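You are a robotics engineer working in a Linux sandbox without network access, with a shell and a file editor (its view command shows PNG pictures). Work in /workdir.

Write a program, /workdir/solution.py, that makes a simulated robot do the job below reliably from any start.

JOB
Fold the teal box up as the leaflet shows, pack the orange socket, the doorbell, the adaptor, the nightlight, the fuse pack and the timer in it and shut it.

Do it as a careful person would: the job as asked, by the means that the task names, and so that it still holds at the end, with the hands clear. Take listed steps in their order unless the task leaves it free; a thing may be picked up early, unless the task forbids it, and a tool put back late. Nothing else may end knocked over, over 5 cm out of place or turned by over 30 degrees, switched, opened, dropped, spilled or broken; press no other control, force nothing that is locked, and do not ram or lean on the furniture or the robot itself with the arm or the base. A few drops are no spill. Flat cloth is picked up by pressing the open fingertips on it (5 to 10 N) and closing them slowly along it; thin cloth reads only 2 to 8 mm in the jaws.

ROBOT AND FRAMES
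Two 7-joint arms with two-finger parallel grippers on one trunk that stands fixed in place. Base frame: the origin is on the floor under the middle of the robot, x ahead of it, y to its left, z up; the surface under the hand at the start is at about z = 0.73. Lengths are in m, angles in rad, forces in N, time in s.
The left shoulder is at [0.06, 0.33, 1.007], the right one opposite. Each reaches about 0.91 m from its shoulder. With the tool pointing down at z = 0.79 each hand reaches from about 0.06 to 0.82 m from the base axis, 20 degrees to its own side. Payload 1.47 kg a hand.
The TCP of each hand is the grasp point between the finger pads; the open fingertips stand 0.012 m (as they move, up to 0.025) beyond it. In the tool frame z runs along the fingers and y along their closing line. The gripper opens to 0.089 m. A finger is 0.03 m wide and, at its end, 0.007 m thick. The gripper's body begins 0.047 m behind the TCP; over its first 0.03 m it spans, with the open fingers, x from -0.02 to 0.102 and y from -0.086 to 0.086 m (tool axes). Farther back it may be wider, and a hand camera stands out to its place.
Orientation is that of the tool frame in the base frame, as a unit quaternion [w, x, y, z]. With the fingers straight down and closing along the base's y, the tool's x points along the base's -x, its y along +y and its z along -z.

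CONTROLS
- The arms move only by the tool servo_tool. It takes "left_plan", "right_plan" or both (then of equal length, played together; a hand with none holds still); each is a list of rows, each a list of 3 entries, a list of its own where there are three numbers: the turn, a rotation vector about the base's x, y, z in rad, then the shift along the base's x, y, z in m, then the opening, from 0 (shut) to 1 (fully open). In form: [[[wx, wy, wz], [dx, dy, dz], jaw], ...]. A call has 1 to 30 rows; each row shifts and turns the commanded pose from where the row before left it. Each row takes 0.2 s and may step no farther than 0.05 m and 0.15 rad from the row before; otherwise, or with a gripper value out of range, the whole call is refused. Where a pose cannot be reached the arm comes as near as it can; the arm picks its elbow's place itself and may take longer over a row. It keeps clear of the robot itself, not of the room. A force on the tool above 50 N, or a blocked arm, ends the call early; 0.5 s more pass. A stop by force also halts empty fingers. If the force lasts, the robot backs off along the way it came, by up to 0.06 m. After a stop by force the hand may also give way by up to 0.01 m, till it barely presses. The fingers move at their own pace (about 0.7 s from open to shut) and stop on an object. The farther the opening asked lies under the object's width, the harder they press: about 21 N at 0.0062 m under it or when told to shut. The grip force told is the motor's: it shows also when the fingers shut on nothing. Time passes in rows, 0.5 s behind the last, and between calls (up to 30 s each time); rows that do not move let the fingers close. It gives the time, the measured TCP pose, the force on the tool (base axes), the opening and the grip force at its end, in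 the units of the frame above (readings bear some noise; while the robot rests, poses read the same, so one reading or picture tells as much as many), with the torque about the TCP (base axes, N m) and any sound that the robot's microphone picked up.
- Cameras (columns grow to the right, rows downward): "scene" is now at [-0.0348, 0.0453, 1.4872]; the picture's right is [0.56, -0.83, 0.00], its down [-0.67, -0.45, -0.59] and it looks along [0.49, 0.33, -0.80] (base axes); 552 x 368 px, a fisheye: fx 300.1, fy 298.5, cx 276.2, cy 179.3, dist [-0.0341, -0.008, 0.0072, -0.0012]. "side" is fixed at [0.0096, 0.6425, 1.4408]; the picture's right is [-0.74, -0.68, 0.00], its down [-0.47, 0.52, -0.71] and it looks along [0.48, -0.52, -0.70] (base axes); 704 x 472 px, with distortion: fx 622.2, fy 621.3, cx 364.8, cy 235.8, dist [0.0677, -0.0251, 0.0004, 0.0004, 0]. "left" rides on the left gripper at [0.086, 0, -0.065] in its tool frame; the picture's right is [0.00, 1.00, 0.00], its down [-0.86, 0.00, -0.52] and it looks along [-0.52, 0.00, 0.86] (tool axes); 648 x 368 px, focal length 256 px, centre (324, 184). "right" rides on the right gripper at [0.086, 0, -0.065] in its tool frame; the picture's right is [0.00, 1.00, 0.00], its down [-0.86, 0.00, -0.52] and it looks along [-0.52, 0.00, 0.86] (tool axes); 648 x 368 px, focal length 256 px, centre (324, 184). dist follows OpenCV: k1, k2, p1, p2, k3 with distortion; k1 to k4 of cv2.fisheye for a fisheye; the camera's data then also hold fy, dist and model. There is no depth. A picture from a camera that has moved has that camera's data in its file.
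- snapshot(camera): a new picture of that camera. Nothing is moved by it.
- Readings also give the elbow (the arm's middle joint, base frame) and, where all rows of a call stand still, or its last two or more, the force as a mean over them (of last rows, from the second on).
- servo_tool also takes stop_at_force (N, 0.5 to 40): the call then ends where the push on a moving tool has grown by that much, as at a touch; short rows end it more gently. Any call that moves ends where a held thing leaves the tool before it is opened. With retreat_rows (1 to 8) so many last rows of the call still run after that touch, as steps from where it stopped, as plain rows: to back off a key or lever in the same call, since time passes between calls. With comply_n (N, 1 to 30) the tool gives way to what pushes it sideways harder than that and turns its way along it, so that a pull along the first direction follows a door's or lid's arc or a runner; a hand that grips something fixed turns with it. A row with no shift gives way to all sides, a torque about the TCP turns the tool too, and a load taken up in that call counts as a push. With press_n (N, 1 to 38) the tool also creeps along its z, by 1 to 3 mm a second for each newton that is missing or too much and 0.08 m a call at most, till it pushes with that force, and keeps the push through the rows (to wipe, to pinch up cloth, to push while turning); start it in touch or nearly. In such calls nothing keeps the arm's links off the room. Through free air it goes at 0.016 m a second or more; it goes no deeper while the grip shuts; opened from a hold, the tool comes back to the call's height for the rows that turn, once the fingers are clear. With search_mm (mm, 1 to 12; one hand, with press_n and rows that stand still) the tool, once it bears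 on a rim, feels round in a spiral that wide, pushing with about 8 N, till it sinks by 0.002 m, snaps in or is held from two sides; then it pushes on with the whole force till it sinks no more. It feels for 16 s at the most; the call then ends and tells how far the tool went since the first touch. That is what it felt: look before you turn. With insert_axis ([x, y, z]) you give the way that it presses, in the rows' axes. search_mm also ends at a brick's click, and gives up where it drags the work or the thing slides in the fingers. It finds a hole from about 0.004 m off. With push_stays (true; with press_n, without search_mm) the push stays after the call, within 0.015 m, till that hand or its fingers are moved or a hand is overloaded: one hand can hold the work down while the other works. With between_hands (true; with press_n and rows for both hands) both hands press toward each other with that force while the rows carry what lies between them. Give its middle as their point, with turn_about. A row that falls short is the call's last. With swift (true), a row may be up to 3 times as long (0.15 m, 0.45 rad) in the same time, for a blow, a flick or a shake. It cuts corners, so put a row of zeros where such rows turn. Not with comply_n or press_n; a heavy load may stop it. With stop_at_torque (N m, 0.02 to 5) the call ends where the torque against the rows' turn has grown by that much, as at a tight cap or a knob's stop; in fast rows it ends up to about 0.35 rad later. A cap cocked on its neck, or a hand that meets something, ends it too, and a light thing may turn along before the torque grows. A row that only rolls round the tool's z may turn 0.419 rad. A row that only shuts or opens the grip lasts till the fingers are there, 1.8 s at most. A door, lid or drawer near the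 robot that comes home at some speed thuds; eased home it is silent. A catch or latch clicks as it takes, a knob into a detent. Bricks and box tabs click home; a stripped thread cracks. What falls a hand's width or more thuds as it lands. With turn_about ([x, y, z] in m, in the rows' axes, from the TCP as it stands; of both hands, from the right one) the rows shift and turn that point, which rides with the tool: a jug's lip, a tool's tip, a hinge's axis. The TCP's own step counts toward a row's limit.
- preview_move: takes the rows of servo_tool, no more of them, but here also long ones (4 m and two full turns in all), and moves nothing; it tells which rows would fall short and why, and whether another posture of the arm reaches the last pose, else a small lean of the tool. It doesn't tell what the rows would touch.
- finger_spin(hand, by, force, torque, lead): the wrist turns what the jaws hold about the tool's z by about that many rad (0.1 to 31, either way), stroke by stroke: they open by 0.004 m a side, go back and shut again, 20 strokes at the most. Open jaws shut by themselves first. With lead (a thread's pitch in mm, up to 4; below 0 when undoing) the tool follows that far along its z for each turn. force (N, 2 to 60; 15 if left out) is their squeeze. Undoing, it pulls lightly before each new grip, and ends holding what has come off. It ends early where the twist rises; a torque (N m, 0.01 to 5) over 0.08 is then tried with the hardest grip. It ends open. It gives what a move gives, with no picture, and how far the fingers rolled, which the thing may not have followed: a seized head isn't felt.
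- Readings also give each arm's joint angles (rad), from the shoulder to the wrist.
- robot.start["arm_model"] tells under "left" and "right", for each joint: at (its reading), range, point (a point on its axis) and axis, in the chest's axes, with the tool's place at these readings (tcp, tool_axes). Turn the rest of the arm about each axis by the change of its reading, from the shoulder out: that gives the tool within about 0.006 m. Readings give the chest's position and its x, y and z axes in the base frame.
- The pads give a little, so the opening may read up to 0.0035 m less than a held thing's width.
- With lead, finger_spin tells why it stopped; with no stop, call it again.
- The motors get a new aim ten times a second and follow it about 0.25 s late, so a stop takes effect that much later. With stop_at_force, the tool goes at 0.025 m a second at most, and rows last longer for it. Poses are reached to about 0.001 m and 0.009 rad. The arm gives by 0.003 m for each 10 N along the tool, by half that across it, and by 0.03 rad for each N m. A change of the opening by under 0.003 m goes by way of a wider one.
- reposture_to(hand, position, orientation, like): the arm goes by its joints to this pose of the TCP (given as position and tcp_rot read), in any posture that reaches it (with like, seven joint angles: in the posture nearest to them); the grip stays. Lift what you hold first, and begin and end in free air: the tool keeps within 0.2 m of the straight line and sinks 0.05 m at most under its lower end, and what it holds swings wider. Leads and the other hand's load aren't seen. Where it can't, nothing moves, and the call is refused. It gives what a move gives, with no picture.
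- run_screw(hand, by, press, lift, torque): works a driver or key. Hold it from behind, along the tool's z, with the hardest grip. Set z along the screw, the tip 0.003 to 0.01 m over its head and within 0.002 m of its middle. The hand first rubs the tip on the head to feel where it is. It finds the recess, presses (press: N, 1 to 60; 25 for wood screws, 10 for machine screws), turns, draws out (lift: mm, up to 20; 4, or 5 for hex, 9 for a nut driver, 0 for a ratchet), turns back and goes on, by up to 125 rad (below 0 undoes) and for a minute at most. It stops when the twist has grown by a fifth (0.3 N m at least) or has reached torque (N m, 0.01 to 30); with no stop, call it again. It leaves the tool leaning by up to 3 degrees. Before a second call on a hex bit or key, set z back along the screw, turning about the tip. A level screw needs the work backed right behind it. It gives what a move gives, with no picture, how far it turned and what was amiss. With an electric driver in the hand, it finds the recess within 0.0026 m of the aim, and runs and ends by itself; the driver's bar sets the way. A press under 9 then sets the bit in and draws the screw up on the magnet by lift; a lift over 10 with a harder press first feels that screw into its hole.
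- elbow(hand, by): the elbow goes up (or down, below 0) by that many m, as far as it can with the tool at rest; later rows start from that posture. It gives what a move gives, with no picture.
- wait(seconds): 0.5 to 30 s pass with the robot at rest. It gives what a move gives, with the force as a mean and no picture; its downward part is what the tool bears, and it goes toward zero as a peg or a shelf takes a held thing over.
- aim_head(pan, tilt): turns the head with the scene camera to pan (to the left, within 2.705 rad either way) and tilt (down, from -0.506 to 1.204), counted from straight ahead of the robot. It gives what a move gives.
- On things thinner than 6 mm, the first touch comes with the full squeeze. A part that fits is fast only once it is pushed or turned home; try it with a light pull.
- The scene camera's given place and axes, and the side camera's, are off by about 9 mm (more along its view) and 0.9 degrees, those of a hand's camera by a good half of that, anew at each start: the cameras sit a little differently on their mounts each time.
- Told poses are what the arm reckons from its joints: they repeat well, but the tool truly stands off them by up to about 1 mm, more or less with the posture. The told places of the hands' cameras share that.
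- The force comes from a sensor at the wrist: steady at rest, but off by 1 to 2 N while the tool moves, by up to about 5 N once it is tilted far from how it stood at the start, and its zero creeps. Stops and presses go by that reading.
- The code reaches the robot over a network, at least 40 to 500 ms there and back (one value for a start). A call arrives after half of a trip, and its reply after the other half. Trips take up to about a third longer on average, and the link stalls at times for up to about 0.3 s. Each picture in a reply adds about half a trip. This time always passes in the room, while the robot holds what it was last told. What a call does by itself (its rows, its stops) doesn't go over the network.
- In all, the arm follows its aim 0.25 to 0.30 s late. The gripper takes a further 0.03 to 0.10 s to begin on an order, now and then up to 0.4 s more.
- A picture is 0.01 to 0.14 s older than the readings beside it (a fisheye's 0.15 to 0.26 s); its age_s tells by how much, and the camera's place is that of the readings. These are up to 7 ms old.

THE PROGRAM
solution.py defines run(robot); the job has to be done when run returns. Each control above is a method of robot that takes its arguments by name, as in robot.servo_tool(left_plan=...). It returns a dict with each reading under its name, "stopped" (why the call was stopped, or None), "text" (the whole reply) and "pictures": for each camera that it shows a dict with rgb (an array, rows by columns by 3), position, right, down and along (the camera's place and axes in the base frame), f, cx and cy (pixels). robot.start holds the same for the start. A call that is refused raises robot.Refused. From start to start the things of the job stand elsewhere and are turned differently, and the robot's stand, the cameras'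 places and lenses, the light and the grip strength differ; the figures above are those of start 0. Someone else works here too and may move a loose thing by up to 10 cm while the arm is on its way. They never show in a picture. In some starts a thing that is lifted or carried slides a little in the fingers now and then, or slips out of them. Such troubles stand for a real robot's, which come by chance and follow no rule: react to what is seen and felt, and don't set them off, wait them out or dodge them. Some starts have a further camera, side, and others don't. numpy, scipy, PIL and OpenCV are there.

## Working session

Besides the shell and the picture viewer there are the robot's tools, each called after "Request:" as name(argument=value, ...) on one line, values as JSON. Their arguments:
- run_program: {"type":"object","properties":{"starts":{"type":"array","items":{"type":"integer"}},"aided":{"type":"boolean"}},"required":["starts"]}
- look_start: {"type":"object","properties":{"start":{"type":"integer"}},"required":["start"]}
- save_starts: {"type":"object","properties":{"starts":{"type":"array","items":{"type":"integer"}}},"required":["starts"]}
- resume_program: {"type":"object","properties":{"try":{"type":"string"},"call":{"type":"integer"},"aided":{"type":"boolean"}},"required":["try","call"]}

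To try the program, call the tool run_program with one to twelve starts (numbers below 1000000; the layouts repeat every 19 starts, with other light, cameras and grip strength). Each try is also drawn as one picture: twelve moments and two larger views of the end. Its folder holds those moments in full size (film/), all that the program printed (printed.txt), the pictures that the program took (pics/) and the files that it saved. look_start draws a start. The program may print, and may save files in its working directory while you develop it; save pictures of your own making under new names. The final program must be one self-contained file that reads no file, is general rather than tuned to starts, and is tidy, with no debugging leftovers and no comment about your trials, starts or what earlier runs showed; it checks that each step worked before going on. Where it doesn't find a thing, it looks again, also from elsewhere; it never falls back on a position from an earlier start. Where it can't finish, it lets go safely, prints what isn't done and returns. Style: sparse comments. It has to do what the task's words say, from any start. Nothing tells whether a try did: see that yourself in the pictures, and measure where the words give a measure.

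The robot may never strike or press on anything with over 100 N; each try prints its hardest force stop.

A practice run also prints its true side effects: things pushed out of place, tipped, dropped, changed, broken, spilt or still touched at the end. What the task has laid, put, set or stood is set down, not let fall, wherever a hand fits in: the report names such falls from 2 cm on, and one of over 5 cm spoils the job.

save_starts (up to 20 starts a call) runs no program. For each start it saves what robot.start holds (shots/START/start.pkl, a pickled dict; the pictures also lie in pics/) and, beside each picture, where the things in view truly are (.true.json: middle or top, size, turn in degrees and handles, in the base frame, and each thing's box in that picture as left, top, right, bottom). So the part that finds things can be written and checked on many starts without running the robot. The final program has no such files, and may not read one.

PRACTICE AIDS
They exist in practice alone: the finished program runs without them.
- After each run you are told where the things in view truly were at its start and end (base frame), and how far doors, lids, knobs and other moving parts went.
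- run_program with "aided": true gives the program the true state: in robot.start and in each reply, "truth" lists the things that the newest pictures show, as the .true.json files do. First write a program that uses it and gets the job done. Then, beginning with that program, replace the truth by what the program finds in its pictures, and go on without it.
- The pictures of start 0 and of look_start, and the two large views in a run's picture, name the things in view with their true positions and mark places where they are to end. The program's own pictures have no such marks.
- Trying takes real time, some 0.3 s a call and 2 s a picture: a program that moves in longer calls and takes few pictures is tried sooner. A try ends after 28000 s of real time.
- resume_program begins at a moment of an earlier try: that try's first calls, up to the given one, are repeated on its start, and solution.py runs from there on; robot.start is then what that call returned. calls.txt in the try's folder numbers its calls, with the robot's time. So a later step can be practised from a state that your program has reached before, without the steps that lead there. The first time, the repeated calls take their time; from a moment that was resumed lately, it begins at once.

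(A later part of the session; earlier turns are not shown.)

```bash
cd /workdir && cat dev/see.py dev/things.py
```

```text
def sample(image, uv):
    flat = uv.reshape(-1, 2).astype(np.float32)
    rows = np.resize(flat, (len(flat) // 1024 + 1, 1024, 2))
    values = cv2.remap(image, rows, None, cv2.INTER_LINEAR)
    return values.reshape(-1)[:len(flat)].reshape(uv.shape[:-1])


def unit(v):
    return v / (np.linalg.norm(v, axis=-1, keepdims=True) + 1e-12)


def disc(size):
    return cv2.getStructuringElement(cv2.MORPH_ELLIPSE, (size, size))


class Mounts:
    """Corrections to the told places of both hand cameras, in mm and degrees, and the weight they have so far."""

    def __init__(self, values=(0,) * 12):
        self.values, self.weight = np.array(values, float), np.diag(1 / np.array([6, 6, 10, 0.6, 0.6, 0.6] * 2))


class View:
    """A hand camera's picture."""

    def __init__(self, hand, picture, corrections):
        self.hand, self.f, self.centre = hand, picture['f'], np.array([picture['cx'], picture['cy']]) - 0.5
        self.told = Frame(picture['position'], np.stack([picture[k] for k in ('right', 'down', 'along')], 1))
        self.remount(corrections)
        self.rgb = cv2.GaussianBlur(picture['rgb'].astype(np.float32), (0, 0), 0.6)
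        r, g, b = cv2.split(self.rgb)
        self.green = g - r
        self.teal = np.minimum(g - r, 2 * (1.25 * g - b)) / (g + r + 12)
        dark = (self.rgb.max(2) < 62) & (self.teal < 0.08)
        thick = cv2.morphologyEx(dark.astype(np.uint8), cv2.MORPH_OPEN, disc(9))
        self.clear = cv2.erode(1 - thick, disc(9), borderValue=0).astype(np.float32)

    def remount(self, corrections):
        shift, angles = corrections.reshape(2, 2, 3)[HANDS.index(self.hand)]
        self.eye = self.told.sub(shift, turn(*angles))

    def pixels(self, points):
        p = self.eye.local(points)
        return self.centre + self.f * p[..., :2] / np.maximum(p[..., 2:], 1)

    @cached_property
    def colours(self):
        """A map for each colour, above 0 where it shows, judged against the table top nearby."""
        r, g, b = cv2.split(self.rgb)
        hue = (g - b) / np.maximum(r - b, 1)
        brown = (r - b) / (r + b + 20) * (hue > 0.15) * (hue < 0.52)
        usual = np.median(self.rgb[brown > 0.22], 0) if np.sum(brown > 0.22) > 2000 else (165., 102., 66.)
        woody = (brown > 0.4 * (usual[0] - usual[2]) / (usual[0] + usual[2] + 20)) & (r - b > 35)
        wood = np.where(woody[..., None], self.rgb, usual)[4::8, 4::8].astype(np.uint8)
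        r0, g0, b0 = cv2.split(cv2.resize(cv2.medianBlur(wood, 25).astype(np.float32), r.shape[::-1]))
        warm = (r + g - 2 * b) / (r + g + b + 90) * (r0 + g0 + b0 + 90) / (r0 + g0 - 2 * b0)
        red = (r - g) / (r + g + 16)
        rosy = np.minimum.reduce([2 * (0.15 - hue), (r - g - 40) / 60, 2 * (g / (r + 1) - 0.42)])
        cold = np.maximum(np.minimum(0.5 - warm, 4 * (0.08 - self.teal)), rosy)
        blue = np.minimum(b - r - 25, b - 1.2 * g) / 100
        dull = np.minimum.reduce([cold, 4 * (0.125 - red), -blue])
        vivid = np.minimum((r - g) / (r0 - g0), (r - b) / (r0 - b0))
        orange = np.minimum.reduce([vivid - np.interp(r / r0, [1.15, 1.45], [1.22, 0.85]), r / r0 - 0.9, 3 * (0.56 - hue)])
        glaring = np.minimum.reduce([(r - 246) / 20, (r - b - 125) / 100, 3 * (0.62 - hue)])
        yellow = np.minimum.reduce([3 * (hue - 0.57), (r - b - 42) / 50, red * 10 + 0.4])
        pale = np.minimum.reduce([(r - 232) / 40, 5 * (0.095 - red), np.maximum(r - b - 42, -2) / 50])
        maps = dict(cold=cold, blue=blue, orange=np.minimum(np.maximum(orange, glaring), 3 * hue),
                    yellow=np.maximum(yellow, pale),
                    pink=np.minimum.reduce([cold, 5 * (red + 1.5 * (b - g) / (r + g + 16) - 0.07), r / r0 - 0.8]),
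                    white=np.minimum.reduce([dull, g / g0 - 1.45]),
                    grey=np.minimum(dull, r / r0 - 0.55),
                    black=np.minimum.reduce([cold, 0.78 - r / r0, -blue]),
                    gold=np.minimum.reduce([3 * (hue - 0.52), 3 * ((r - b) / (r + b + 20) - 0.11),
                                            np.maximum(r / r0 - 0.9, hue - 0.72)]))
        maps['wood'] = np.minimum.reduce([warm - 0.4, 3 * (0.56 - hue), (r - b - 25) / 50, -maps['orange']])
        return {name: level.astype(np.float32) for name, level in maps.items()}

    def vote(self, colour, points):
        """1 where the colour shows, -1 where it doesn't, 0 beyond the picture."""
        return np.clip(8 * sample(self.colours[colour], self.pixels(points)), -1, 1)

    def silhouette(self, colour, points):
        """1 on patches of this colour and -1 off them; 0 on those that, like the fingers, run out of the picture."""
        mask = cv2.morphologyEx((self.colours[colour] > 0).astype(np.uint8), cv2.MORPH_OPEN, disc(3))
        labels = label(mask)[0]
        whole = binary_fill_holes(mask & ~np.isin(labels, np.append(labels[[0, -1]], labels[:, [0, -1]])))
        return sample(np.where(whole, 1, mask - 1.).astype(np.float32), self.pixels(points))

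    def edges(self, uv, outward, reach, of_card):
        """How far along `outward` the card ends, or else the colour changes; nan where it doesn't."""
        steps = np.arange(-reach - 2, reach + 2.1, 0.5)
        line = uv[:, None] + outward[:, None] * steps[:, None]
        if of_card:
            green, teal = sample(self.green, line), sample(self.teal, line) > 0.12
            drop = np.roll(green, 1, 1) - np.roll(green, -1, 1)
            peak = np.roll(teal, 4, 1) & ~(np.roll(teal, -2, 1) & np.roll(teal, -4, 1)) & (drop > 0)
        else:
            rgb = np.stack([sample(channel, line) for channel in cv2.split(self.rgb)], -1)
            drop = np.linalg.norm(np.roll(rgb, 1, 1) - np.roll(rgb, -1, 1), axis=2)
            peak = drop > 8
        peak &= (drop >= np.roll(drop, 1, 1)) & (drop > np.roll(drop, -1, 1)) & (np.abs(steps) <= reach)
        best = np.argmax(peak * drop / (1 + (steps / reach) ** 2 * 2), 1)
        k = np.arange(len(uv))
        before, top, after = (drop[k, np.clip(best + d, 0, len(steps) - 1)] for d in (-1, 0, 1))
        offset = steps[best] + 0.25 * (after - before) / np.maximum(2 * top - before - after, 1e-6)
        return np.where(peak.any(1), offset, np.nan)


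def mirrored(half):
    return half + [(-u, v) for u, v in half[::-1]]


def panels():
    """name: (parent, direction in which it leaves its hinge, outline on the flat blank from the hinge on)"""
    table = {'base': (None, None, mirrored([(91.5, -74), (91.5, 74.5)])),
             'front': ('base', (0, 1), mirrored([(92.8, 74.5), (92.8, 123.5)])),
             'top': ('front', (0, 1), mirrored([(88.7, 123.5), (88.7, 129.5)])),
             'inner': ('top', (0, 1), mirrored([(88.7, 129.5), (85.7, 176.5)])),
             'back': ('base', (0, -1), mirrored([(90.7, -74), (90.7, -123)])),
             'lid': ('back', (0, -1), mirrored([(87, -123), (87, -261.6)])),
             'flap': ('lid', (0, -1), mirrored([(82, -261.6), (70, -301.6)]))}
    wing = [(0, 7), (9, 9), (16, 14), (23, 21), (32, 34), (40.5, 52), (40.5, 116), (0, 131.5)]
    for su in (1, -1):
        table['side', su] = 'base', (su, 0), [(su * u, v) for u, v in ((91.5, -71), (140, -71), (140, 71), (91.5, 71))]
        table['wing', su] = 'lid', (su, 0), [(su * (87 + r), -123 - s) for r, s in wing]
        for sv, tip in ((1, 130.2), (-1, 127.3)):
            outline = (95, 71), (95, tip), (128.7, tip), (138.2, tip - 20), (138.2, 71)
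            table['ear', su, sv] = ('side', su), (0, sv), [(su * u, sv * v) for u, v in outline]
    return table


class Panel:
    def __init__(self, name, parent, away, outline):
        self.parent, self.corners = parent, np.array(outline, float)
        self.hinge = np.array([*outline[0], 1.5])
        self.axis = np.array([away[1], -away[0], 0.]) if parent else None
        sides = np.roll(self.corners, -1, 0) - self.corners
        self.normals = unit(sides[:, ::-1] * (1, -1))
        self.normals *= np.sign(np.sum(self.normals * (self.corners - self.corners.mean(0)), 1))[:, None]
        self.bounds = np.sum(self.normals * self.corners, 1)
        rim = [(*(corner + side * t), 1.5, *normal, 0)
               for corner, side, normal, length in zip(self.corners, sides, self.normals, np.linalg.norm(sides, axis=1))
               for t in np.linspace(0, 1, int(length / 5) + 2)[1:-1]]
        self.rim, self.out = np.array(rim)[:, :3], np.array(rim)[:, 3:]
        if name == 'inner':
            self.rim[(self.out[:, 1] > 0.9) & (abs(abs(self.rim[:, 0]) - 49.5) < 16.5), 1] += 3
        grid = np.mgrid[-135:136:18, -297:176:18].reshape(2, -1).T
        self.spots = np.array([(*p, 1.5) for p in grid[self.holds(grid, 3)]]).reshape(-1, 3)

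    def holds(self, points, margin=0.):
        return np.all(points[:, :2] @ self.normals.T <= self.bounds - margin, 1)


PANELS = {name: Panel(name, *rest) for name, rest in panels().items()}
for _panel in PANELS.values():
    _beyond = _panel.rim + 0.4 * _panel.out
    _panel.cut = ~np.any([other.holds(_beyond) for other in PANELS.values()], 0)


class Card:
    """The box at some stage of folding: the frame of its base and the angle of each panel to its parent."""

    def __init__(self, box, angles=None):
        self.box, self.angles = box, {**dict.fromkeys(PANELS, 0.), **(angles or {})}
        self.frames = {}
        for name, panel in PANELS.items():
            parent = self.frames.get(panel.parent, box)
            angle = self.angles[name]
            self.frames[name] = parent.swung(panel.hinge, turn(*panel.axis * angle)) if angle else parent

    def bent(self, angles):
        return Card(self.box, {**self.angles, **angles})

    def moved(self, u, v, yaw):
        return Card(self.box.sub((u, v, 0), turn(z=yaw)), self.angles)

    def hits(self, eye, points):
        """Where each ray from the eye first meets a panel, as a share of the way to its point."""
        first = np.full(len(points), np.inf)
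        for name, frame in self.frames.items():
            start = frame.local(eye)
            ray = frame.local(points) - start
            t = ((3 if start[2] > 1.5 else 0) - start[2]) / np.where(ray[:, 2] == 0, 1e-9, ray[:, 2])
            met = (t > 0) & (t < first) & PANELS[name].holds(start + t[:, None] * ray)
            first[met] = t[met]
        return first

    def outline(self, view):
        """The rim points at which teal should end in this view: panel, place on it, pixel and way out."""
        eye, parts = view.eye.origin, []
        for index, (name, frame) in enumerate(self.frames.items()):
            panel, seen_from = PANELS[name], frame.local(eye)
            lit = panel.cut & (np.sum(unit(seen_from - panel.rim) * panel.out, 1) > 0.35)
            for near, chosen in ((1, slice(None)), (-1, lit)):
                face = np.array([0, 0, near * np.sign(seen_from[2] - 1.5) * 1.5])
                rim, out, strip = panel.rim[chosen] + face, panel.out[chosen], lit[chosen]
                teal = rim + np.where(strip[:, None], 1.5 * face - 2.5 * near * out, -4 * out)
                probes = np.stack([rim, rim + np.cross(out, (0, 0, 1)), teal, rim + 2.5 * out, rim - face], 1)
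                parts.append((np.full(len(rim), index), rim, strip, frame.point(probes)))
        owner, rim, strip, probes = (np.concatenate(part) for part in zip(*parts))
        uv, ahead, inner = (view.pixels(probes[:, k]) for k in range(3))
        outward = unit((ahead - uv)[:, ::-1] * (1, -1))
        depth = np.sum((uv - inner) * outward, 1)
        outward *= np.sign(depth)[:, None]
        on_rim, teal, beyond, middle = (self.hits(eye, probes[:, k]) for k in (0, 2, 3, 4))
        used = (abs(depth) > 1.2) & (sample(view.clear, uv) > 0.9) & (on_rim > 0.99) & np.isfinite(teal)
        used &= np.where(strip, middle > 0.995, np.isinf(beyond) & (teal > 0.995))
        return owner[used], rim[used], uv[used], outward[used]

    def places(self, owner, rim):
        frames = list(self.frames.values())
        origins, axes = np.array([f.origin for f in frames]), np.array([f.axes for f in frames])
        return origins[owner] + np.einsum('nij,nj->ni', axes[owner], rim) / 1000

    def match(self, view, reach):
        owner, rim, uv, outward = self.outline(view)
        if not len(owner):
            return owner, rim, uv, outward, np.zeros(0)
        return owner, rim, uv, outward, view.edges(uv, outward, reach, True)

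    def support(self, views, names=PANELS, reach=2):
        """How many of the expected rim points of these panels are seen, and how many are expected."""
        wanted = [list(PANELS).index(name) for name in names]
        offsets = np.concatenate([m[4][np.isin(m[0], wanted)] for m in (self.match(v, reach) for v in views)])
        return np.sum(np.isfinite(offsets)), len(offsets)

    def merit(self, views, names=PANELS, reach=2):
        seen, expected = self.support(views, names, reach)
        return seen - 0.5 * expected

    def share_seen(self, views, least=50):
        seen, expected = self.support(views)
        return seen / max(expected, least)

    def fitted(self, views, free=(), mounts=None, reaches=(10, 5, 3)):
        """Fits the place and the angles named in `free`, and improves the cameras' mounts if they are given."""
        def build(x):
            for view in views if mounts else ():
                view.remount(x[-12:])
            return self.moved(*x[:3]).bent(dict(zip(free, x[3:])))

        def errors(x):
            card = build(x)
            off = np.concatenate([np.sum((view.pixels(card.places(owner, rim)) - uv) * outward, 1) - offset
                                  for view, (owner, rim, uv, outward, offset) in zip(views, matches)])
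            return np.append(np.sign(off) * np.sqrt(np.log1p((4 * off / reach) ** 2)) * reach / 4, weight @ (x - first))

        first, weight = np.array([0., 0, 0, *(self.angles[name] for name in free)]), np.diag([0.02] * 3 + [0.25] * len(free))
        if mounts:
            first, weight = np.append(first, mounts.values), block_diag(weight, mounts.weight)
        x = first
        for reach in reaches:
            card = build(x)
            matches = [[part[np.isfinite(m[4])] for part in m] for m in (card.match(view, reach) for view in views)]
            fit = least_squares(errors, x, max_nfev=12, ftol=1e-4, x_scale='jac')
            x = fit.x
        if mounts:
            mounts.values, mounts.weight = x[-12:], np.linalg.qr(fit.jac, mode='r')[-12:, -12:]
        return build(x)

    def scanned(self, views, name, angles):
        """The card as it is, or with this panel at one of the angles, whichever the views bear out best."""
        family = [name]
        for other, panel in PANELS.items():
            family += [other] if panel.parent in family else []
        return max([self.bent({name: angle}) for angle in angles] + [self], key=lambda card: card.merit(views, family, 3))

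    def refined(self, views, scans, loose):
        card = self.fitted(views, reaches=(5,))
        for name, angles in scans.items():
            card = card.scanned(views, name, angles)
        free = [name for name in PANELS if name in scans or name in loose and card.angles[name]]
        return card.fitted(views, free, reaches=(6, 3, 2))

    def lid_searched(self, views):
        """The card with the back wall and the lid at whatever angles the views bear out best."""
        options = (self.bent({'back': back, 'lid': lid}) for back in range(0, 91, 9) for lid in range(-8, 97, 4))
        return max(options, key=lambda card: card.merit(views, reach=4)).fitted(views, ['back', 'lid'], reaches=(8, 4))

    def searched(self, views, span, swing):
        """The place within span mm and swing degrees at which the card covers the teal in the views best."""
        faces = np.concatenate([self.frames[name].point(panel.spots) for name, panel in PANELS.items()])
        around = np.concatenate([self.frames[name].point((panel.rim + 9 * panel.out)[::2])
                                 for name, panel in PANELS.items()])
        shifts = np.mgrid[-span:span:17j, -span:span:17j, 0:1].reshape(3, -1).T
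        yaws, best = np.linspace(-swing, swing, 2 * int(swing / 6 + 3) + 1), []
        sets = []
        for view in views:
            ring = around[np.isinf(self.hits(view.eye.origin, around))]
            signs = np.concatenate([np.ones(len(faces)), -np.ones(len(ring))])
            level = np.clip((view.teal - 0.12) * 10, -1, 1) * view.clear
            sets.append((view, self.box.local(np.concatenate([faces, ring])), signs, cv2.blur(level, (5, 5))))
        for yaw in yaws:
            merit = sum(sample(level, view.pixels(self.box.point(points @ turn(z=yaw).T + shifts[:, None]))) @ signs
                        for view, points, signs, level in sets)
            best.append((merit.max(), *shifts[merit.argmax(), :2], yaw))
        return self.moved(*max(best)[1:])


def likeliest(pairs):
    return max(pairs, key=lambda pair: pair[0])


class Thing:
    """A block that lies flat. Its frame is under the middle of its body, with x along it, toward any pins."""

    def __init__(self, size, fillet, tint, patches=None, pins=0, flat=True):
        self.length, self.width, self.height = self.size = size
        self.fillet, self.tint, self.pins, self.flat = fillet, tint, pins, flat
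        patches = patches or (lambda x, y: tint)
        half = np.array([self.length, self.width, 0]) / 2
        top = np.mgrid[-1:1:9j, -1:1:7j, 0:1].reshape(3, -1).T * (half - 3.5) + (0, 0, self.height)
        shades = np.array([patches(*p[:2]) for p in top])
        self.patches = {colour: top[shades == colour] for colour in sorted(set(shades)) if colour}
        self.mark = patches(self.length / 4, 0)
        rim = [(*(out * half + t * side), *out) for way, side in (np.eye(3)[[0, 1]], np.eye(3)[[1, 0]])
               for out in (way, -way) for t in np.linspace(-1, 1, 12) * (side @ half - 5)]
        self.rim, self.out = np.array(rim)[:, :3], np.array(rim)[:, 3:]
        ends = [(self.length / 2 + x, y, 12) for x in np.linspace(0, pins, 4) for y in (-10, 0, 10)]
        self.shell = np.vstack([self.rim + (0, 0, self.height), ends])
        self.top = top

    def face_down(self):
        return Thing(self.size, self.fillet, self.tint, None, self.pins)

    def toppled(self, *size):
        """A rough block for the thing when it stands on its side or leans on something."""
        return Thing(size, 0, self.tint, flat=False)

    def beside(self, frame, points):
        """How far outside the thing's outline each point is, seen from above."""
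        x, y, _ = np.moveaxis(frame.local(points), -1, 0)
        return np.minimum(np.maximum(abs(x) - self.length / 2, abs(y) - self.width / 2),
                          np.maximum(abs(x - self.pins) - self.length / 2, abs(y) - 12))

    def contour(self, eye, beyond=0.):
        """The outline as seen from these places in the thing's frame: the foot of near sides, the top of far ones."""
        look = eye[..., None, :] - self.rim - (0, 0, self.height / 2)
        slope = np.arctan2(np.sum(look * self.out, -1), look[..., 2])[..., None]
        z = np.where(slope > 0, self.fillet, self.height - self.fillet) - self.fillet * np.sin(slope)
        return self.rim + (beyond + self.fillet * (np.cos(slope) - 1)) * self.out + z * (0, 0, 1)

    def merit(self, view, origins, axes):
        """How well the colours bear out the thing at each of these places; 1 at best."""
        def placed(points):
            return origins[:, None] + points @ axes.T / 1000
        top = np.concatenate([view.vote(colour, placed(points)) for colour, points in self.patches.items()], 1)
        around = view.vote(self.tint, placed(self.contour((view.eye.origin - origins) @ axes * 1000, 4)))
        return 0.6 * top.mean(1) - 0.4 * around.mean(1)

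    def worth(self, view, frame):
        return self.merit(view, frame.origin[None], frame.axes)[0]

    def pin_merit(self, view, frame):
        pins = np.array([[(self.length / 2 + x, y + dy, 10) for dy in (-2, -1, 0, 1, 2)]
                         for x in (6, 9, 12, 15) for y in (-9.5, 9.5)])
        between = np.array([(self.length / 2 + x, 0, 10) for x in (6, 9, 12, 15)])
        return (view.vote('gold', frame.point(pins)).max(1).mean() - view.vote('gold', frame.point(between)).mean()) / 2

    def fitted(self, view, frame):
        """The frame that fits the edges, and the share of them that is seen."""
        def errors(x):
            moved = frame.sub((*x[:2], 0), turn(z=x[2]))
            return np.append((np.sum((view.pixels(moved.point(rim)) - uv) * outward, 1) - offset)[seen], x / 20)

        for millimetres in (4, 2.5, 1.5):
            rim = self.contour(frame.local(view.eye.origin))
            near = rim[:, 2] < self.height / 2
            brow = self.rim - 0.3 * self.fillet * self.out + (0, 0, self.height - 0.3 * self.fillet)
            rim, out = np.vstack([rim, brow[near]]), np.vstack([self.out, self.out[near]])
            uv, ahead, outer = (view.pixels(frame.point(rim + d)) for d in (0, np.cross(out, (0, 0, 1)), out))
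            outward = unit((ahead - uv)[:, ::-1] * (1, -1))
            reach = max(1.5, round(2 * millimetres * np.median(abs(np.sum((outer - uv) * outward, 1)))) / 2)
            offset = view.edges(uv, outward, reach, False)
            seen = np.isfinite(offset)
            x = least_squares(errors, np.zeros(3), loss='cauchy', f_scale=reach / 3, max_nfev=10).x
            frame = frame.sub((*x[:2], 0), turn(z=x[2]))
        return frame, seen.mean()

    def near(self, view, point):
        """The best place for the thing around this point, and its merit."""
        frame = Frame(point, np.eye(3))
        for span, yaws, slack in ((16, np.arange(0, 360, 12), 0), (4, np.arange(-12, 13, 3), 0.02)):
            origins = frame.origin + np.mgrid[-span:span:9j, -span:span:9j, 0:1].reshape(3, -1).T / 1000
            merits = np.array([self.merit(view, origins, turn(z=frame.yaw + yaw)) for yaw in yaws])
            if merits.max() < 0.2:
                return 0., None
            turned, shifted = np.argwhere(merits >= merits.max() - slack)[:None if slack else 1].T
            frame = Frame(origins[shifted].mean(0), turn(z=frame.yaw + yaws[turned].mean()))
        frame, seen = self.fitted(view, frame)
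        if self.pins:
            turned = [frame.sub((0, 0, 0), turn(z=angle)) for angle in (0, 90, 180, 270)]
            frame, seen = self.fitted(view, max(turned, key=lambda f: self.worth(view, f) + self.pin_merit(view, f)))
        return 0.7 * self.worth(view, frame) + 0.3 * seen, frame

    def find(self, view, allowed):
        """The likeliest place of the thing in this view among the points that `allowed` accepts, and its merit."""
        grid = np.mgrid[0.1:0.9:0.004, -0.6:0.7:0.004, 0:1].transpose(1, 2, 3, 0)[:, :, 0] + (0, 0, TABLE)
        marked = np.maximum(view.vote(self.mark, grid + (0, 0, self.height / 1000)), 0)
        peaks = (cv2.blur(marked, (6, 6)) - cv2.blur(marked, (30, 30))) * allowed(grid)
        found = [(0., None)]
        while len(found) < 9 and peaks.max() > 0.25 and found[-1][0] < 0.93:
            i, j = np.unravel_index(peaks.argmax(), peaks.shape)
            blob = np.zeros(peaks.shape, bool)
            blob[max(i - 12, 0):i + 13, max(j - 12, 0):j + 13] = True
            found.append(self.near(view, grid[blob & (peaks > 0.6 * peaks[i, j])].mean(0)))
            peaks[blob] = 0
        return likeliest(found)

    def posed(self, votes, rays, seed):
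        """The middle and axes near `seed` at which the thing covers the silhouettes best, and the share borne out.
        Each view has its direction in `rays`, and its silhouette spread over cells of 4 mm in `votes`."""
        face = np.mgrid[-1:1:2j, -0.9:0.9:5j, -0.9:0.9:5j].reshape(3, -1)
        faces = np.hstack([np.roll(face, k, 0) for k in range(3)]) * np.divide(self.size, 8)[:, None]
        chance = np.random.default_rng(0)
        middles, turns = np.tile(seed, (2000, 1)), Rotation.random(2000, chance)
        for spread in np.geomspace(2, 0.15, 10):
            middles = middles + chance.normal(0, spread, middles.shape)
            turns = Rotation.from_rotvec(chance.normal(0, spread / 8, middles.shape)) * turns
            cells = np.moveaxis(middles[..., None] + turns.as_matrix() @ faces, 1, 0)
            areas = abs(rays @ turns.as_matrix()) / self.size
            seen = np.stack([map_coordinates(vote, cells, order=1, cval=-1).reshape(-1, 3, 50).mean(2) for vote in votes], 1)
            askew = abs(turns.as_matrix()[:, 2]).min(1)
            best = np.repeat(np.argsort(-np.sum(areas * seen, (1, 2)) * (1 - 0.15 * askew))[:100], 20)
            middles, turns = middles[best], turns[best]
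        return middles[0], turns[0].as_matrix(), np.average(seen[best[0]], weights=areas[best[0]])

    def upright_block(self, middle, axes):
        """The block round the thing in this pose, with its frame at the height from which it is best gripped."""
        level = axes[:, abs(axes[2]).argmin()]
        yaw = np.degrees(np.arctan2(level[1], level[0]))
        length, width, height = abs(turn(z=-yaw) @ axes) @ self.size
        below = min(20, (middle[2] - TABLE) * 1000)
        frame = Frame(middle - (0, 0, below / 1000), turn(z=yaw + 90 * (width > length)))
        return self.toppled(max(length, width), min(length, width), below + height / 2), frame


def dial(x, y):
    return 'blue' if 8 < np.hypot(x, y) < 16 else 'grey' if np.hypot(x, y) > 22 else ''


THINGS = {
    'nightlight': Thing((42, 36, 20), 2.5, 'cold', lambda x, y: 'pink' if x > 3 else 'white' if x < -3 else '', 18),
    'orange socket': Thing((90, 37, 21), 3, 'orange'),
    'doorbell': Thing((68, 30, 18), 3, 'cold', lambda x, y: 'white' if x > -5 or abs(y) > 10 else ''),
    'fuse pack': Thing((50, 34, 20), 0, 'yellow'),
    'adaptor': Thing((36, 34, 20), 3, 'cold', lambda x, y: 'black', 18),
    'timer': Thing((44, 44, 18), 3, 'cold', dial, 18)}
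```

```bash
cd /workdir && cat tmp/t11.py && cat dev/dbg.py && W=640 python3 tmp/t11.py 064_start128:198
```

```text
exec(open("tmp/ov.py").read().split("\nif __name")[0])
ims=[]
for a in sys.argv[1:]:
  if ':' not in a: continue
  run,ns=a.split(':')
  for n in ns.split(','):
    m=pickle.load(open(glob.glob(f'runs/{run}*/m{int(n):04d}.pkl')[0],'rb')); views=[load(run,k) for k in m['views']]
    j=Job.__new__(Job); j.card=unplain(m['card']); j.places={}; j.packed=[]; j.mounts=Mounts(np.concatenate([np.resize(v.d["mount"],12)[6*k:6*k+6] for k,v in enumerate(views)])); j.mounts.weight*=20
    exec(os.environ.get('X',''))
    try: j.measure(m['scans'],m['loose'],m.get('states',()),views)
    except Failed as e: print(e)
    print({short(k):round(float(a)) for k,a in j.card.angles.items() if a}, j.card.support(views))
    ims+=[overlay(v,j.card,2) for v in views]
montage(ims,2,int(os.environ.get('W',800)))


# ---- development aids
TEST_TUMBLE=globals().get('TEST_TUMBLE',0)
import time, pickle, base64, zlib, sys, traceback
np.set_printoptions(precision=1, suppress=True, linewidth=250)
def log(*a):
    with open('log.txt','a') as f: print(*a,file=f)
NAMES={'front':'front wall','top':'wall top','inner':'inner wall','back':'back wall','lid':'lid','flap':'lid flap'}
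for su,w in ((1,'left'),(-1,'right')):
    NAMES['side',su]=w+' side'; NAMES['wing',su]=w+' lid wing'; NAMES['ear',su,1]=w+' front ear'; NAMES['ear',su,-1]=w+' back ear'
LID=['back','lid','flap']+WINGS
def short(n): return ''.join(w[0] for w in NAMES[n].split())
class Spy:
    drop=None
    def dropping(s,kw):
        rows=[list(r) for r in kw['left_plan']]; gone=np.cumsum([np.linalg.norm(r[1]) for r in rows]); left,s.drop=s.drop,None
        if rows[-1][2]>0: return s.servo_tool(**kw)
        if gone[-1]<left:
            r=s.servo_tool(**kw); s.drop=left-gone[-1]; return r
        k=int(np.argmax(gone>=left)); rows=rows[:k+2]
        for r in rows[k:]: r[2]=min(1,(s.width+8)/88.8)
        s.servo_tool(**{**kw,'left_plan':rows}); r=dict(s.servo_tool(left_plan=[[[0,0,0],[0,0,0],0]]*3)); log('   FORCED DROP',s.calls)
        r['stopped']='held thing'; r['text']+=f'\nstopped in row {len(rows)} the held thing left'; return r
    def __init__(s,robot,calls): s.r,s.calls,s.start,s.Refused,s.truth,s.shots=robot,calls,robot.start,robot.Refused,{},[]
    def __getattr__(s,k):
        def call(**kw):
            if k=='servo_tool' and s.drop is not None and 'left_plan' in kw and 'right_plan' not in kw: return s.dropping(kw)
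            s.calls+=1; r=getattr(s.r,k)(**kw)
            if k!='snapshot':
                with open('trace.pkl','ab') as f: pickle.dump((s.calls,k,kw,{a:b for a,b in r.items() if a not in ('pictures','truth')}),f)
            s.seen={t['name']:t for t in r.get('truth',[])}; s.truth.update(s.seen); return r
        return call
def plain(x):
    if isinstance(x,Frame): return ('F',x.origin,x.axes)
    if isinstance(x,Card): return ('C',plain(x.box),x.angles)
    if isinstance(x,Table): return ('T',vars(x))
    if isinstance(x,Mounts): return ('M',x.values,x.weight)
    if isinstance(x,Pose): return ('P',*x)
    if isinstance(x,Thing): return ('G',vars(x))
    if isinstance(x,dict): return {k:plain(v) for k,v in x.items()}
    return x
def unplain(x):
    if isinstance(x,dict): return {k:unplain(v) for k,v in x.items()}
    if isinstance(x,tuple) and x and isinstance(x[0],str):
        if x[0]=='F': return Frame(*x[1:])
        if x[0]=='C': return Card(unplain(x[1]),x[2])
        if x[0]=='M': t=Mounts(x[1]); t.weight=x[2]; return t
        if x[0]=='P': return Pose(*x[1:])
        if x[0]=='G': t=Thing.__new__(Thing); vars(t).update(x[1]); return t
        if x[0]=='T': t=Table.__new__(Table); vars(t).update(x[1]); return t
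    return x
def true_item(t,th):
    return Frame((*t['centre'][:2],TABLE),turn(z=t['yaw']-90*(t['size'][1]>t['size'][0]))).sub((-th.pins/2,0,0))
class Dbg(Job):
    def __init__(s,robot):
        super().__init__(Spy(robot,0)); s.step=0
        s.aided='truth' in robot.start; s.drops=0; s.rng=np.random.default_rng(int(robot.start['pictures']['left']['rgb'].sum()) if robot.start.get('pictures',{}).get('left') else 0)
        if STATE:
            d=min((unplain(pickle.loads(zlib.decompress(base64.b64decode(x)))) for x in STATE),key=lambda d:sum(np.linalg.norm(d['at'][h].p-robot.start[h+'_position']) for h in HANDS)); s.robot.calls=d.pop('calls'); d.pop('start',0); vars(s).update(d); s.step=globals().get('STEP',s.step)
            if isinstance(s.mounts,dict): s.mounts=Mounts(np.concatenate([s.mounts[h] for h in HANDS])); s.mounts.weight*=20
    def save(s):
        d={k:v for k,v in vars(s).items() if k not in ('robot','state','aided','rng')}; d['calls']=s.robot.calls; d['start']={k:v for k,v in s.robot.start.items() if 'joint' in k}
        pickle.dump(plain(d),open(f'state{s.step}.pkl','wb'))
    def move(s,**k):
        hands=[h for h in HANDS if h in k]; f=sys._getframe(1)
        while f.f_code.co_name in ('both','travel','jaws','views_from','look','measured_from'): f=f.f_back
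        try: return super().move(**k)
        finally: s.rep(f'{f.f_code.co_name}:{f.f_lineno}',hands)
    def rep(s,tag,hands=HANDS):
        st=s.state; t=f"[{s.robot.calls} {st['time_s']:.0f}] {tag}"; F=s.box if s.card else Frame.on_table(0,0,0)
        for h in hands:
            p=F.local(st[h+'_position'])
            t+=f" |{h[0]} {p} e{p-F.local(s.at[h].p)} F{s.force(h)@F.axes} g{s.gap(h):.1f} J{np.degrees(st[h+'_joint angles']).round().astype(int)}"
        for l in st['text'].split('\n'):
            if 'out of reach' in l or not l.startswith(('left','right','time','chest','head','truth')): t+=' || '+('touch' if 'as much as was asked' in l else l[:170])
        log(t)
    def view(s,hand):
        pic=s.call('snapshot',camera=hand)['pictures'][hand]
        v=View(hand,pic,s.mounts.values); v.n=s.robot.calls
        pickle.dump(dict(hand=hand,pic={**pic,'rgb':cv2.imencode('.png',pic['rgb'])[1]},mount=s.mounts.values,truth=s.robot.truth,card=plain(s.card),at=plain(s.at),places=plain(s.places)),open(f'v{v.n:04d}.pkl','wb'))
        return v
    def grasps(s,hand,least,most):
        ok=super().grasps(hand,least,most)
        if ok and s.gap(hand)>14 and s.rng.random()<DROPS*(1 if s.step>2 else .4) and s.drops<4:
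            s.robot.width=s.gap(hand); s.robot.drop=s.rng.uniform(.04,.5 if s.step>2 else .25); s.drops+=1
        if ok and hand=='left' and s.gap(hand)<14 and s.step in (11,13) and s.rng.random()<BOXDROPS and s.drops<2:
            s.robot.width=s.gap(hand)+10; s.robot.drop=s.rng.uniform(.03,.12 if s.step==13 else .3); s.drops+=1
        return ok
    def travel(s,**ways):
        way=ways.get('left')
        if s.step==14 and 'left' in s.held and isinstance(way,list) and s.in_tray(way[-1].p) and not s.in_tray(s.at['left'].p) and s.drops<4 and s.rng.random()<TRAYDROPS:
            total=np.linalg.norm(np.diff([s.at['left'].p]+[p.p for p in way],axis=0),axis=1).sum(); u=s.box.local(way[-1].p)[0]
            s.robot.width=s.gap('left'); s.robot.drop=total-s.rng.uniform(.025,(135-u)/1000); s.drops+=1
        super().travel(**ways)
    def true_card(s):
        T=s.robot.truth; b=T['teal box']
        return Card(Frame.on_table(*b['centre'][:2],(b['yaw'])%360-180),{**s.card.angles,**{n:T['teal box '+w]['now'] for n,w in NAMES.items() if 'teal box '+w in s.fresh}})
    def refresh(s,cams):
        s.fresh={}
        for c in cams:
            try: s.robot.snapshot(camera=c); s.fresh.update(s.robot.seen)
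            except s.robot.Refused: pass
    def peek(s,tag,*hands):
        if not PEEK: return
        s.fresh={}
        for h in hands or HANDS: s.view(h); s.fresh.update(s.robot.seen)
        if s.aided:
            c=s.true_card(); log('   peek',tag,s.box.local(c.box.origin)[:2],round(c.box.yaw-s.box.yaw,1),' '.join(f'{short(n)}={c.angles[n]:.0f}' for n in NAMES if 'teal box '+NAMES[n] in s.fresh and abs(c.angles[n])>.5))
    def tell(s,tag,cams=('left','right','scene')):
        if not s.aided: return
        s.refresh(cams); T=s.fresh; t=''
        for n,w in (('teal box lid','lid'),('teal box lid flap','flap'),('teal box front wall','front'),('teal box','base'),('teal box inside','in')):
            if n in T: t+=f' {w}{s.box.local(T[n]["centre"]) if "centre" in T[n] else ""}'
        log('   tell',tag,t,' '.join(f'{short(n)}={T["teal box "+NAMES[n]]["now"]:.0f}' for n in LID+SIDES+EARS[2:] if 'teal box '+NAMES[n] in T))
    def measure(s,scans,loose=(),states=(),views=None):
        s.fresh={}
        if not views:
            views=[]
            for h in HANDS: views.append(s.view(h)); s.fresh.update(s.robot.seen)
        else: s.fresh=dict(s.robot.seen)
        before=s.card; t0=time.process_time()
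        pickle.dump(dict(card=plain(s.card),scans=scans,loose=loose,states=states,views=[v.n for v in views]),open(f'm{s.robot.calls:04d}.pkl','wb'))
        try: super().measure(scans,loose,states,views)
        except Failed:
            log('   LOST')
            if not (s.aided and TRUST): raise
        t=f'   fit {s.robot.calls} {s.box.origin[:2]*1000} {s.box.yaw:.1f} sup{s.card.support(views)} {time.process_time()-t0:.0f}s '.replace('np.int64','')
        if s.aided:
            c=s.true_card()
            log(t,'err',c.box.local(s.box.origin)[:2],round(s.box.yaw-c.box.yaw,1),' '.join(f'{short(n)}={s.card.angles[n]:.0f}/{c.angles[n]:.0f}' for n in NAMES if (n in scans or 'teal box '+NAMES[n] in s.fresh) and (n in scans or abs(c.angles[n]-s.card.angles[n])>3.5)))
            if TRUST: s.card=Card(s.box if np.linalg.norm(c.box.local(s.box.origin))<2 and abs(s.box.yaw-c.box.yaw)<1 else c.box,c.angles)
        else: log(t,' '.join(f'{short(n)}={s.card.angles[n]:.0f}' for n in NAMES if abs(s.card.angles[n])>.5))
        return s.card.angles
    def spot(s,name,views,close=False):
        old=s.places.get(name); t0=time.process_time(); ok=super().spot(name,views,close); t=f'   spot {name} {ok} '; th=s.things[name]
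        if name in s.fallen: t+=f'fallen v{views[0].n} {time.process_time()-t0:.0f}s '+('up ' if th is THINGS[name] else 'down ' if th.flat else f'BLOT {th.length:.0f}x{th.width:.0f} ')
        if ok and old and np.linalg.norm(old.origin-s.places[name].origin)>.008: t+=f'MOVED {1000*np.linalg.norm(old.origin-s.places[name].origin):.0f} '
        if ok:
            f=s.places[name]; t+=f'{f.origin[:2]*1000} {f.yaw:.0f}'+(f' tray{s.box.local(f.origin)}' if s.in_tray(f.origin) else '')
            if name in s.robot.truth:
                g=true_item(s.robot.truth[name],THINGS[name]); per=360 if THINGS[name].pins else 180
                t+=f' err {g.local(f.origin)[:2]} {(f.yaw-g.yaw+per/2)%per-per/2:.0f}'+(f' z{(f.origin[2]-TABLE)*1000+th.height/2:.0f}/{s.robot.truth[name]["centre"][2]*1000-730:.0f}' if name in s.fallen else '')
        log(t); return ok
    def spot_toppled(s,name,views):
        t0=time.process_time(); ok=super().spot_toppled(name,views); share,mid,axes,_=vars(s).pop('dbg'); T=s.robot.truth.get(name); th=s.things[name]
        log(f'   toppled {name} {ok} fallen v{",".join(str(v.n) for v in views)} {time.process_time()-t0:.0f}s share {share:.2f} box{s.box.local(mid)} up{abs(axes[2])*10} size{np.array(th.size)}'+(f' err{(mid-T["centre"])*1000}' if T else '')); return ok
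def print(*a,p=print,**k):
    p(*a,**k)
    if not k: log('   PRINT',*a)
def tumble(job):
    def drop(job,name):
        grip=take(job,name,True)
        if not grip: return
        other=job.rng.choice([n for n in THINGS if n!=name]); mode=job.rng.integers(3); f=job.places[other]; th=THINGS[name]
        at=Frame.on_table(*(np.clip(f.origin[:2]+job.rng.normal(size=2)*.02,(.36,.2),(.6,.4))),job.rng.uniform(-30,30)-grip.az)
        pose=raised(hand_at(th,at,grip._replace(tilt=(0,-50,-65)[mode])),45)
        job.travel(left=[job.lifted('left',75),pose]); job.move(left=job.at['left']._replace(gap=span_of(th,grip)+20)) ; job.held.clear()
        job.jaws(left=0); log('   FORCED DROP',name,mode,job.robot.calls); raise Slipped()
    for name in job.rng.permutation(list(THINGS))[:4]:
        name=str(name); handle(job,drop,name); clear_space(job); log('   CLEARED',space_cleared(job))
if TEST_TUMBLE: STEPS=STEPS[:2]+(('tumble',tumble,lambda j:True),)
def run(robot):
    job=Dbg(robot)
    try:
        for k in range(job.step,min(UNTIL if UNTIL>0 else job.step-UNTIL,len(STEPS))):
            job.step=k; job.save(); name,act,check=STEPS[k]; log(f'== {k} {name} call {job.robot.calls} t {job.state["time_s"]:.0f}')
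            def checked(job):
                ok=check(job)
                if not ok: log('   NOT DONE')
                return ok
            carry_out(job,name,act,checked)
            if k==0: log('   table',round(job.table.edge,3),job.table.line*1000,job.table.leaflet[0]*1000,job.mounts.values,job.box.origin*1000,job.box.yaw)
        job.step=k+1; job.save(); log('== END',job.robot.calls,job.state['time_s'])
    except Exception as e:
        log('== FAILED',repr(e) if isinstance(e,Failed) else traceback.format_exc()); job.refresh(('side','scene','left','right')); job.let_go()
{'ls': 80, 'lfe': 75, 'lbe': 91, 'rs': 82, 'rfe': 74, 'rbe': 93} (np.int64(248), 307)
```

```bash
cd /workdir && cat dev/core.py dev/table.py
```

```text
import re
from collections import namedtuple
from contextlib import suppress
from functools import cached_property, partial
from itertools import product

import cv2
import numpy as np
from scipy.linalg import block_diag
from scipy.ndimage import binary_fill_holes, gaussian_filter, label, map_coordinates
from scipy.optimize import least_squares
from scipy.spatial import KDTree
from scipy.spatial.transform import Rotation

HANDS = ('left', 'right')
SIDE = {'left': 1, 'right': -1}
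FULL_GAP = 88.8
TABLE = 0.73
CARD, UPPER_LAYER = 3, 24

Pose = namedtuple('Pose', 'p axes gap')


class Failed(Exception):
    pass


class Slipped(Failed):
    pass


def sin(a):
    return np.sin(np.radians(a))


def cos(a):
    return np.cos(np.radians(a))


def turn(x=0., y=0., z=0.):
    return Rotation.from_rotvec(np.radians([x, y, z])).as_matrix()


def aim(az, lean_x=0., lean_y=0.):
    """Axes of a hand that points down, its camera at azimuth az, its wrist leaning along x and y."""
    return turn(-lean_y, lean_x) @ turn(z=az) @ np.diag([1., -1., -1.])


def tip_depth(gap):
    """How far the fingertips stand beyond the TCP, in mm."""
    return np.sqrt(55 ** 2 - (gap / 2 - 8.9) ** 2) - 30


class Frame:
    """A frame whose own coordinates are in mm."""

    def __init__(self, origin, axes):
        self.origin, self.axes = np.array(origin, float), axes

    @classmethod
    def on_table(cls, x, y, yaw):
        return cls((x, y, TABLE), turn(z=yaw))

    @property
    def yaw(self):
        return np.degrees(np.arctan2(self.axes[1, 0], self.axes[0, 0]))

    def point(self, p):
        return self.origin + np.asarray(p, float) @ self.axes.T / 1000

    def local(self, p):
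        return (np.asarray(p) - self.origin) @ self.axes * 1000

    def sub(self, p, axes=np.eye(3)):
        return Frame(self.point(p), self.axes @ axes)

    def carried(self, old, new):
        """This frame after it has ridden with another from `old` to `new`."""
        return new.sub(old.local(self.origin), old.axes.T @ self.axes)

    def swung(self, p, axes):
        """This frame, turned about its point p."""
        return self.sub(p, axes).sub(-np.asarray(p, float))

    def pose(self, p, axes, gap=0., at=(0, 0, 0), grip=False):
        """The pose that has the point `at` of the hand, counted from the middle of its fingertips, at p."""
        axes = self.axes @ axes
        off = np.array([at[0], at[1], at[2] + tip_depth(gap)]) / 1000
        return Pose(self.point(p) - axes @ off, axes, 0. if grip else gap)


def raised(pose, by):
    return pose._replace(p=pose.p + (0, 0, by / 1000))


def drawn_back(pose, by):
    return pose._replace(p=pose.p - pose.axes[:, 2] * by / 1000)


def wrist_of(hand, pose):
    """The wrist's place, counted from the shoulder."""
    return pose.p - 0.247 * pose.axes[:, 2] - (0.06, 0.33 * SIDE[hand], 1.007)


def within_reach(hand, pose):
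    wrist = wrist_of(hand, pose)
    axial, radial = wrist @ pose.axes[:, 2], np.linalg.norm(np.cross(wrist, pose.axes[:, 2]))
    twist = angles_of(hand, pose)[0] - np.degrees(np.arctan2(wrist[1], wrist[0]))
    return np.hypot(axial, radial - 0.076) < 0.63 and np.linalg.norm(wrist) > 0.24 and abs(twist) < 150


def clearance(pose, points):
    """Roughly how far the nearest of the points is from the hand, in mm."""
    x, y, z = Frame(pose.p, pose.axes).local(points).T
    behind = tip_depth(pose.gap) - z
    finger = pose.gap / 2 + 7 + 0.44 * np.maximum(behind, 0)
    parts = ((0, 16, finger, 0, 71), (0, 30, 60 + pose.gap / 3, 66, 130), (55, 52, 40, 68, 120), (0, 50, 50, 120, 320))
    return min(np.maximum.reduce([abs(x - middle) - deep, abs(y) - wide, start - behind, behind - end]).min()
               for middle, deep, wide, start, end in parts)


def angles_of(hand, pose, twist=0.):
    """Inverse of aim, with the azimuth on the turn that is nearest to this twist of the wrist."""
    up = -pose.axes[:, 2]
    flat = np.hypot(up[0], up[1])
    lean = up[:2] / max(flat, 1e-9) * np.degrees(np.arctan2(flat, up[2]))
    x = turn(-lean[1], lean[0]).T @ pose.axes[:, 0]
    wrist = wrist_of(hand, pose)
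    middle = np.degrees(np.arctan2(wrist[1], wrist[0])) + twist
    az = (np.degrees(np.arctan2(x[1], x[0])) - middle + 180) % 360 - 180 + middle
    return np.array([az, *lean])


class Arms:
    def __init__(self, robot):
        self.robot, self.state, self.clicks = robot, robot.start, 0
        self.at, self.held = {}, {}
        for hand in HANDS:
            self.at[hand] = self.measured(hand)

    def call(self, control, **arguments):
        try:
            reply = getattr(self.robot, control)(**arguments)
        except self.robot.Refused as refusal:
            raise Failed(f'a call was refused: {refusal}') from None
        self.clicks += ' '.join(re.findall(r'heard: (.*)', reply['text'])).count('click')
        if control != 'snapshot':
            self.state = reply
        return reply

    def measured(self, hand):
        w, x, y, z = self.state[hand + '_tcp_rot']
        gap = self.at[hand].gap if hand in self.at else min(self.gap(hand), FULL_GAP)
        return Pose(np.array(self.state[hand + '_position']), Rotation.from_quat([x, y, z, w]).as_matrix(), gap)

    def gap(self, hand):
        return self.state[hand + '_finger_gap'] * 1000

    def force(self, hand):
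        return np.array(self.state[hand + '_ft_force'])

    def shifted(self, hand, by=(0, 0, 0), gap=None):
        now = self.at[hand]
        return Pose(now.p + np.asarray(by) / 1000, now.axes, now.gap if gap is None else gap)

    def spread(self, ways, step):
        """The poses of each row. Ways of equal length keep in step."""
        legs = {}
        for hand, way in ways.items():
            way = [way] if isinstance(way, Pose) else list(way)
            ends = [self.at[hand]] + way
            twist = SIDE[hand] * np.degrees(self.state[hand + '_joint angles'][6]) / 2
            turns = [angles_of(hand, self.at[hand], twist)] + [angles_of(hand, pose) for pose in way]
            legs[hand] = [(a.p, b.p, s, t, b.gap) for a, b, s, t in zip(ends, ends[1:], turns, turns[1:])]
        counts = {hand: [int(np.ceil(max(1, np.linalg.norm(q - p) * 1000 / step,
                                         (abs(t[0] - s[0]) + np.linalg.norm((t - s)[1:])) / 8.1) - 1e-6))
                         for p, q, s, t, _ in leg] for hand, leg in legs.items()}
        if len({len(c) for c in counts.values()}) == 1:
            counts = dict.fromkeys(counts, np.max(list(counts.values()), axis=0))
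        return {hand: [Pose(p + (q - p) * k / n, aim(*(s + (t - s) * k / n)), gap)
                       for (p, q, s, t, gap), n in zip(leg, counts[hand]) for k in range(1, n + 1)]
                for hand, leg in legs.items()}

    def rows(self, hand, poses):
        return [[Rotation.from_matrix(b.axes @ a.axes.T).as_rotvec().tolist(), (b.p - a.p).tolist(),
                 float(np.clip(b.gap / FULL_GAP, 0, 1))] for a, b in zip([self.at[hand]] + poses, poses)]

    def raise_elbow(self, hand):
        """Rolling a hand drags its elbow aside, till in the end a joint runs out."""
        _, pitch, swivel = np.degrees(self.state[hand + '_joint angles'][:3])
        if abs(swivel) > 20 and abs(pitch) > 8:
            self.call('elbow', hand=hand, by=0.3)

    def swing(self, hand, pose, like):
        """Goes by the joints to a posture like this one, on ways where rows would flip the wrist over."""
        turned = np.roll(Rotation.from_matrix(pose.axes).as_quat(), 1)
        with suppress(Failed):
            self.call('reposture_to', hand=hand, position=pose.p.tolist(), orientation=turned.tolist(),
                      like=np.radians(like).tolist())
        self.at[hand] = self.measured(hand)

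    def move(self, step=40., rest=1, in_air=False, **options):
        """Follows the ways given as left= and right=. Tells whether a touch ended the move."""
        ways = {hand: options.pop(hand) for hand in HANDS if hand in options}
        todo = self.spread(ways, step)
        length = max(map(len, todo.values())) + rest
        todo = {hand: poses + poses[-1:] * (length - len(poses)) for hand, poses in todo.items()}
        hitches, count = 0, 15 if in_air else 30
        while any(todo.values()):
            self.call('servo_tool', **{hand + '_plan': self.rows(hand, poses[:count]) for hand, poses in todo.items()},
                      **options)
            text, stopped = self.state['text'], self.state['stopped']
            row = re.search(r'stopped in row (\d+)', text)
            done = int(row.group(1)) if stopped and row else count
            for hand, poses in todo.items():
                self.at[hand] = poses[:done][-1]
                if stopped or hand + ' hand out of reach' in text:
                    self.at[hand] = self.measured(hand)
            self.mind_holds()
            if stopped and 'held thing' in text and hitches < 12:
                hitches += 1
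                todo = self.spread({hand: poses[max(done - 2, 0):] or poses[-1:] for hand, poses in todo.items()}, 48)
                length = max(map(len, todo.values()))
                todo = {hand: poses + poses[-1:] * (length - len(poses)) for hand, poses in todo.items()}
                continue
            if stopped and 'stop_at_force' in options and 'as much as was asked' in text:
                return True
            if stopped:
                raise Failed('a move was stopped: ' + str(stopped))
            for hand, poses in todo.items():
                if np.linalg.norm(self.at[hand].p - poses[:count][-1].p) > 0.004:
                    raise Failed(f'the {hand} hand cannot reach its place')
            todo = {hand: poses[count:] for hand, poses in todo.items()}
            for hand in todo if in_air else ():
                self.raise_elbow(hand)
        return False

    def grasps(self, hand, least, most):
        """Whether the shut jaws hold something of such a width. If so, notes that and where it was taken."""
        if least < self.gap(hand) < most:
            self.held[hand] = self.at[hand]._replace(gap=self.gap(hand))
        return hand in self.held

    def mind_holds(self):
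        for hand, taken in list(self.held.items()):
            if self.at[hand].gap or self.gap(hand) < taken.gap / 2:
                del self.held[hand]
                if not self.at[hand].gap:
                    raise Slipped(f'the {hand} hand has lost its hold')

    def both(self, way, **options):
        """Moves both hands; `way` gives each its way from its side, 1 for the left and -1 for the right."""
        return self.move(left=way(1), right=way(-1), **options)

    def travel(self, **ways):
        """A move through free air, after which the hands' places are reckoned anew."""
        self.move(rest=2, in_air=True, **ways)
        self.at.update({hand: self.measured(hand) for hand in ways})

    def lifted(self, hand, height):
        """The pose straight above the present one with the TCP at least that high over the table."""
        return raised(self.at[hand], max(0, height - (self.at[hand].p[2] - TABLE) * 1000))

    def jaws(self, rest=2, **gaps):
        self.move(rest=rest, **{hand: self.shifted(hand, gap=gap) for hand, gap in gaps.items()})

    def wait(self, seconds):
        self.call('wait', seconds=seconds)


PLAN = np.mgrid[0.1:0.95:0.005, -0.55:0.6:0.005, 0:1].transpose(1, 2, 3, 0)[:, :, 0] + (0, 0, TABLE)


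class Table:
    """The bare table top on PLAN, its near edge, and the leaflet that stands at the back of it."""

    def __init__(self, views, card):
        votes = np.array([view.vote('wood', PLAN) * sample(view.clear, view.pixels(PLAN)) for view in views])
        covered = np.isfinite(card.hits(card.box.point((0, 0, 1e4)), PLAN.reshape(-1, 3))).reshape(PLAN.shape[:2])
        self.bare = cv2.morphologyEx(((votes.max(0) > 0) | covered).astype(np.uint8), cv2.MORPH_CLOSE, disc(3))
        x, y = PLAN[:, 0, 0], PLAN[0, :, 1]
        self.edge = np.median(x[cv2.morphologyEx(self.bare, cv2.MORPH_OPEN, disc(5)).argmax(0)][abs(y - 0.1) < 0.35])
        paper = (votes.min(0) < 0) & (self.bare == 0) & (x > self.edge + 0.2)[:, None]
        paper = cv2.morphologyEx(paper.astype(np.uint8), cv2.MORPH_OPEN, disc(13))
        foot = np.where(paper.any(0) & (y > -0.4), x[paper.argmax(0)] - 0.0025, np.inf)
        lines = [(at, slope) for at in np.arange(self.edge + 0.23, 0.93, 0.003) for slope in np.arange(-0.5, 0.5, 0.02)]
        on = max((abs(at + slope * y - foot) < 0.006 for at, slope in lines), key=np.sum)
        if on.sum() < 30:
            raise Failed('the leaflet was not found')
        on &= abs(y - np.median(y[on])) < 0.3
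        self.line = np.polyfit(y[on], foot[on], 1)
        left = y[np.flatnonzero(np.convolve(on, np.ones(9), 'same') > 6).max()] + 0.035
        across, up = np.mgrid[left:left - 0.47:-0.01, 0:0.28:0.01].reshape(2, -1)
        self.leaflet = np.stack([self.foot(across) + 0.42 * up, across, TABLE + up], 1)

    def foot(self, y):
        return np.polyval(self.line, y)


def folding_place(table):
    x = min(max(0.45, table.edge + 0.16), table.foot(np.array([0, 0.1])).min() - 0.205)
    return Frame.on_table(x, 0, 0)


def packing_place(table):
    x = min(0.38, table.foot(np.array([-0.17, 0.15])).min() - 0.235)
    return Frame.on_table(max(x, table.edge + 0.078), 0, 90)
```

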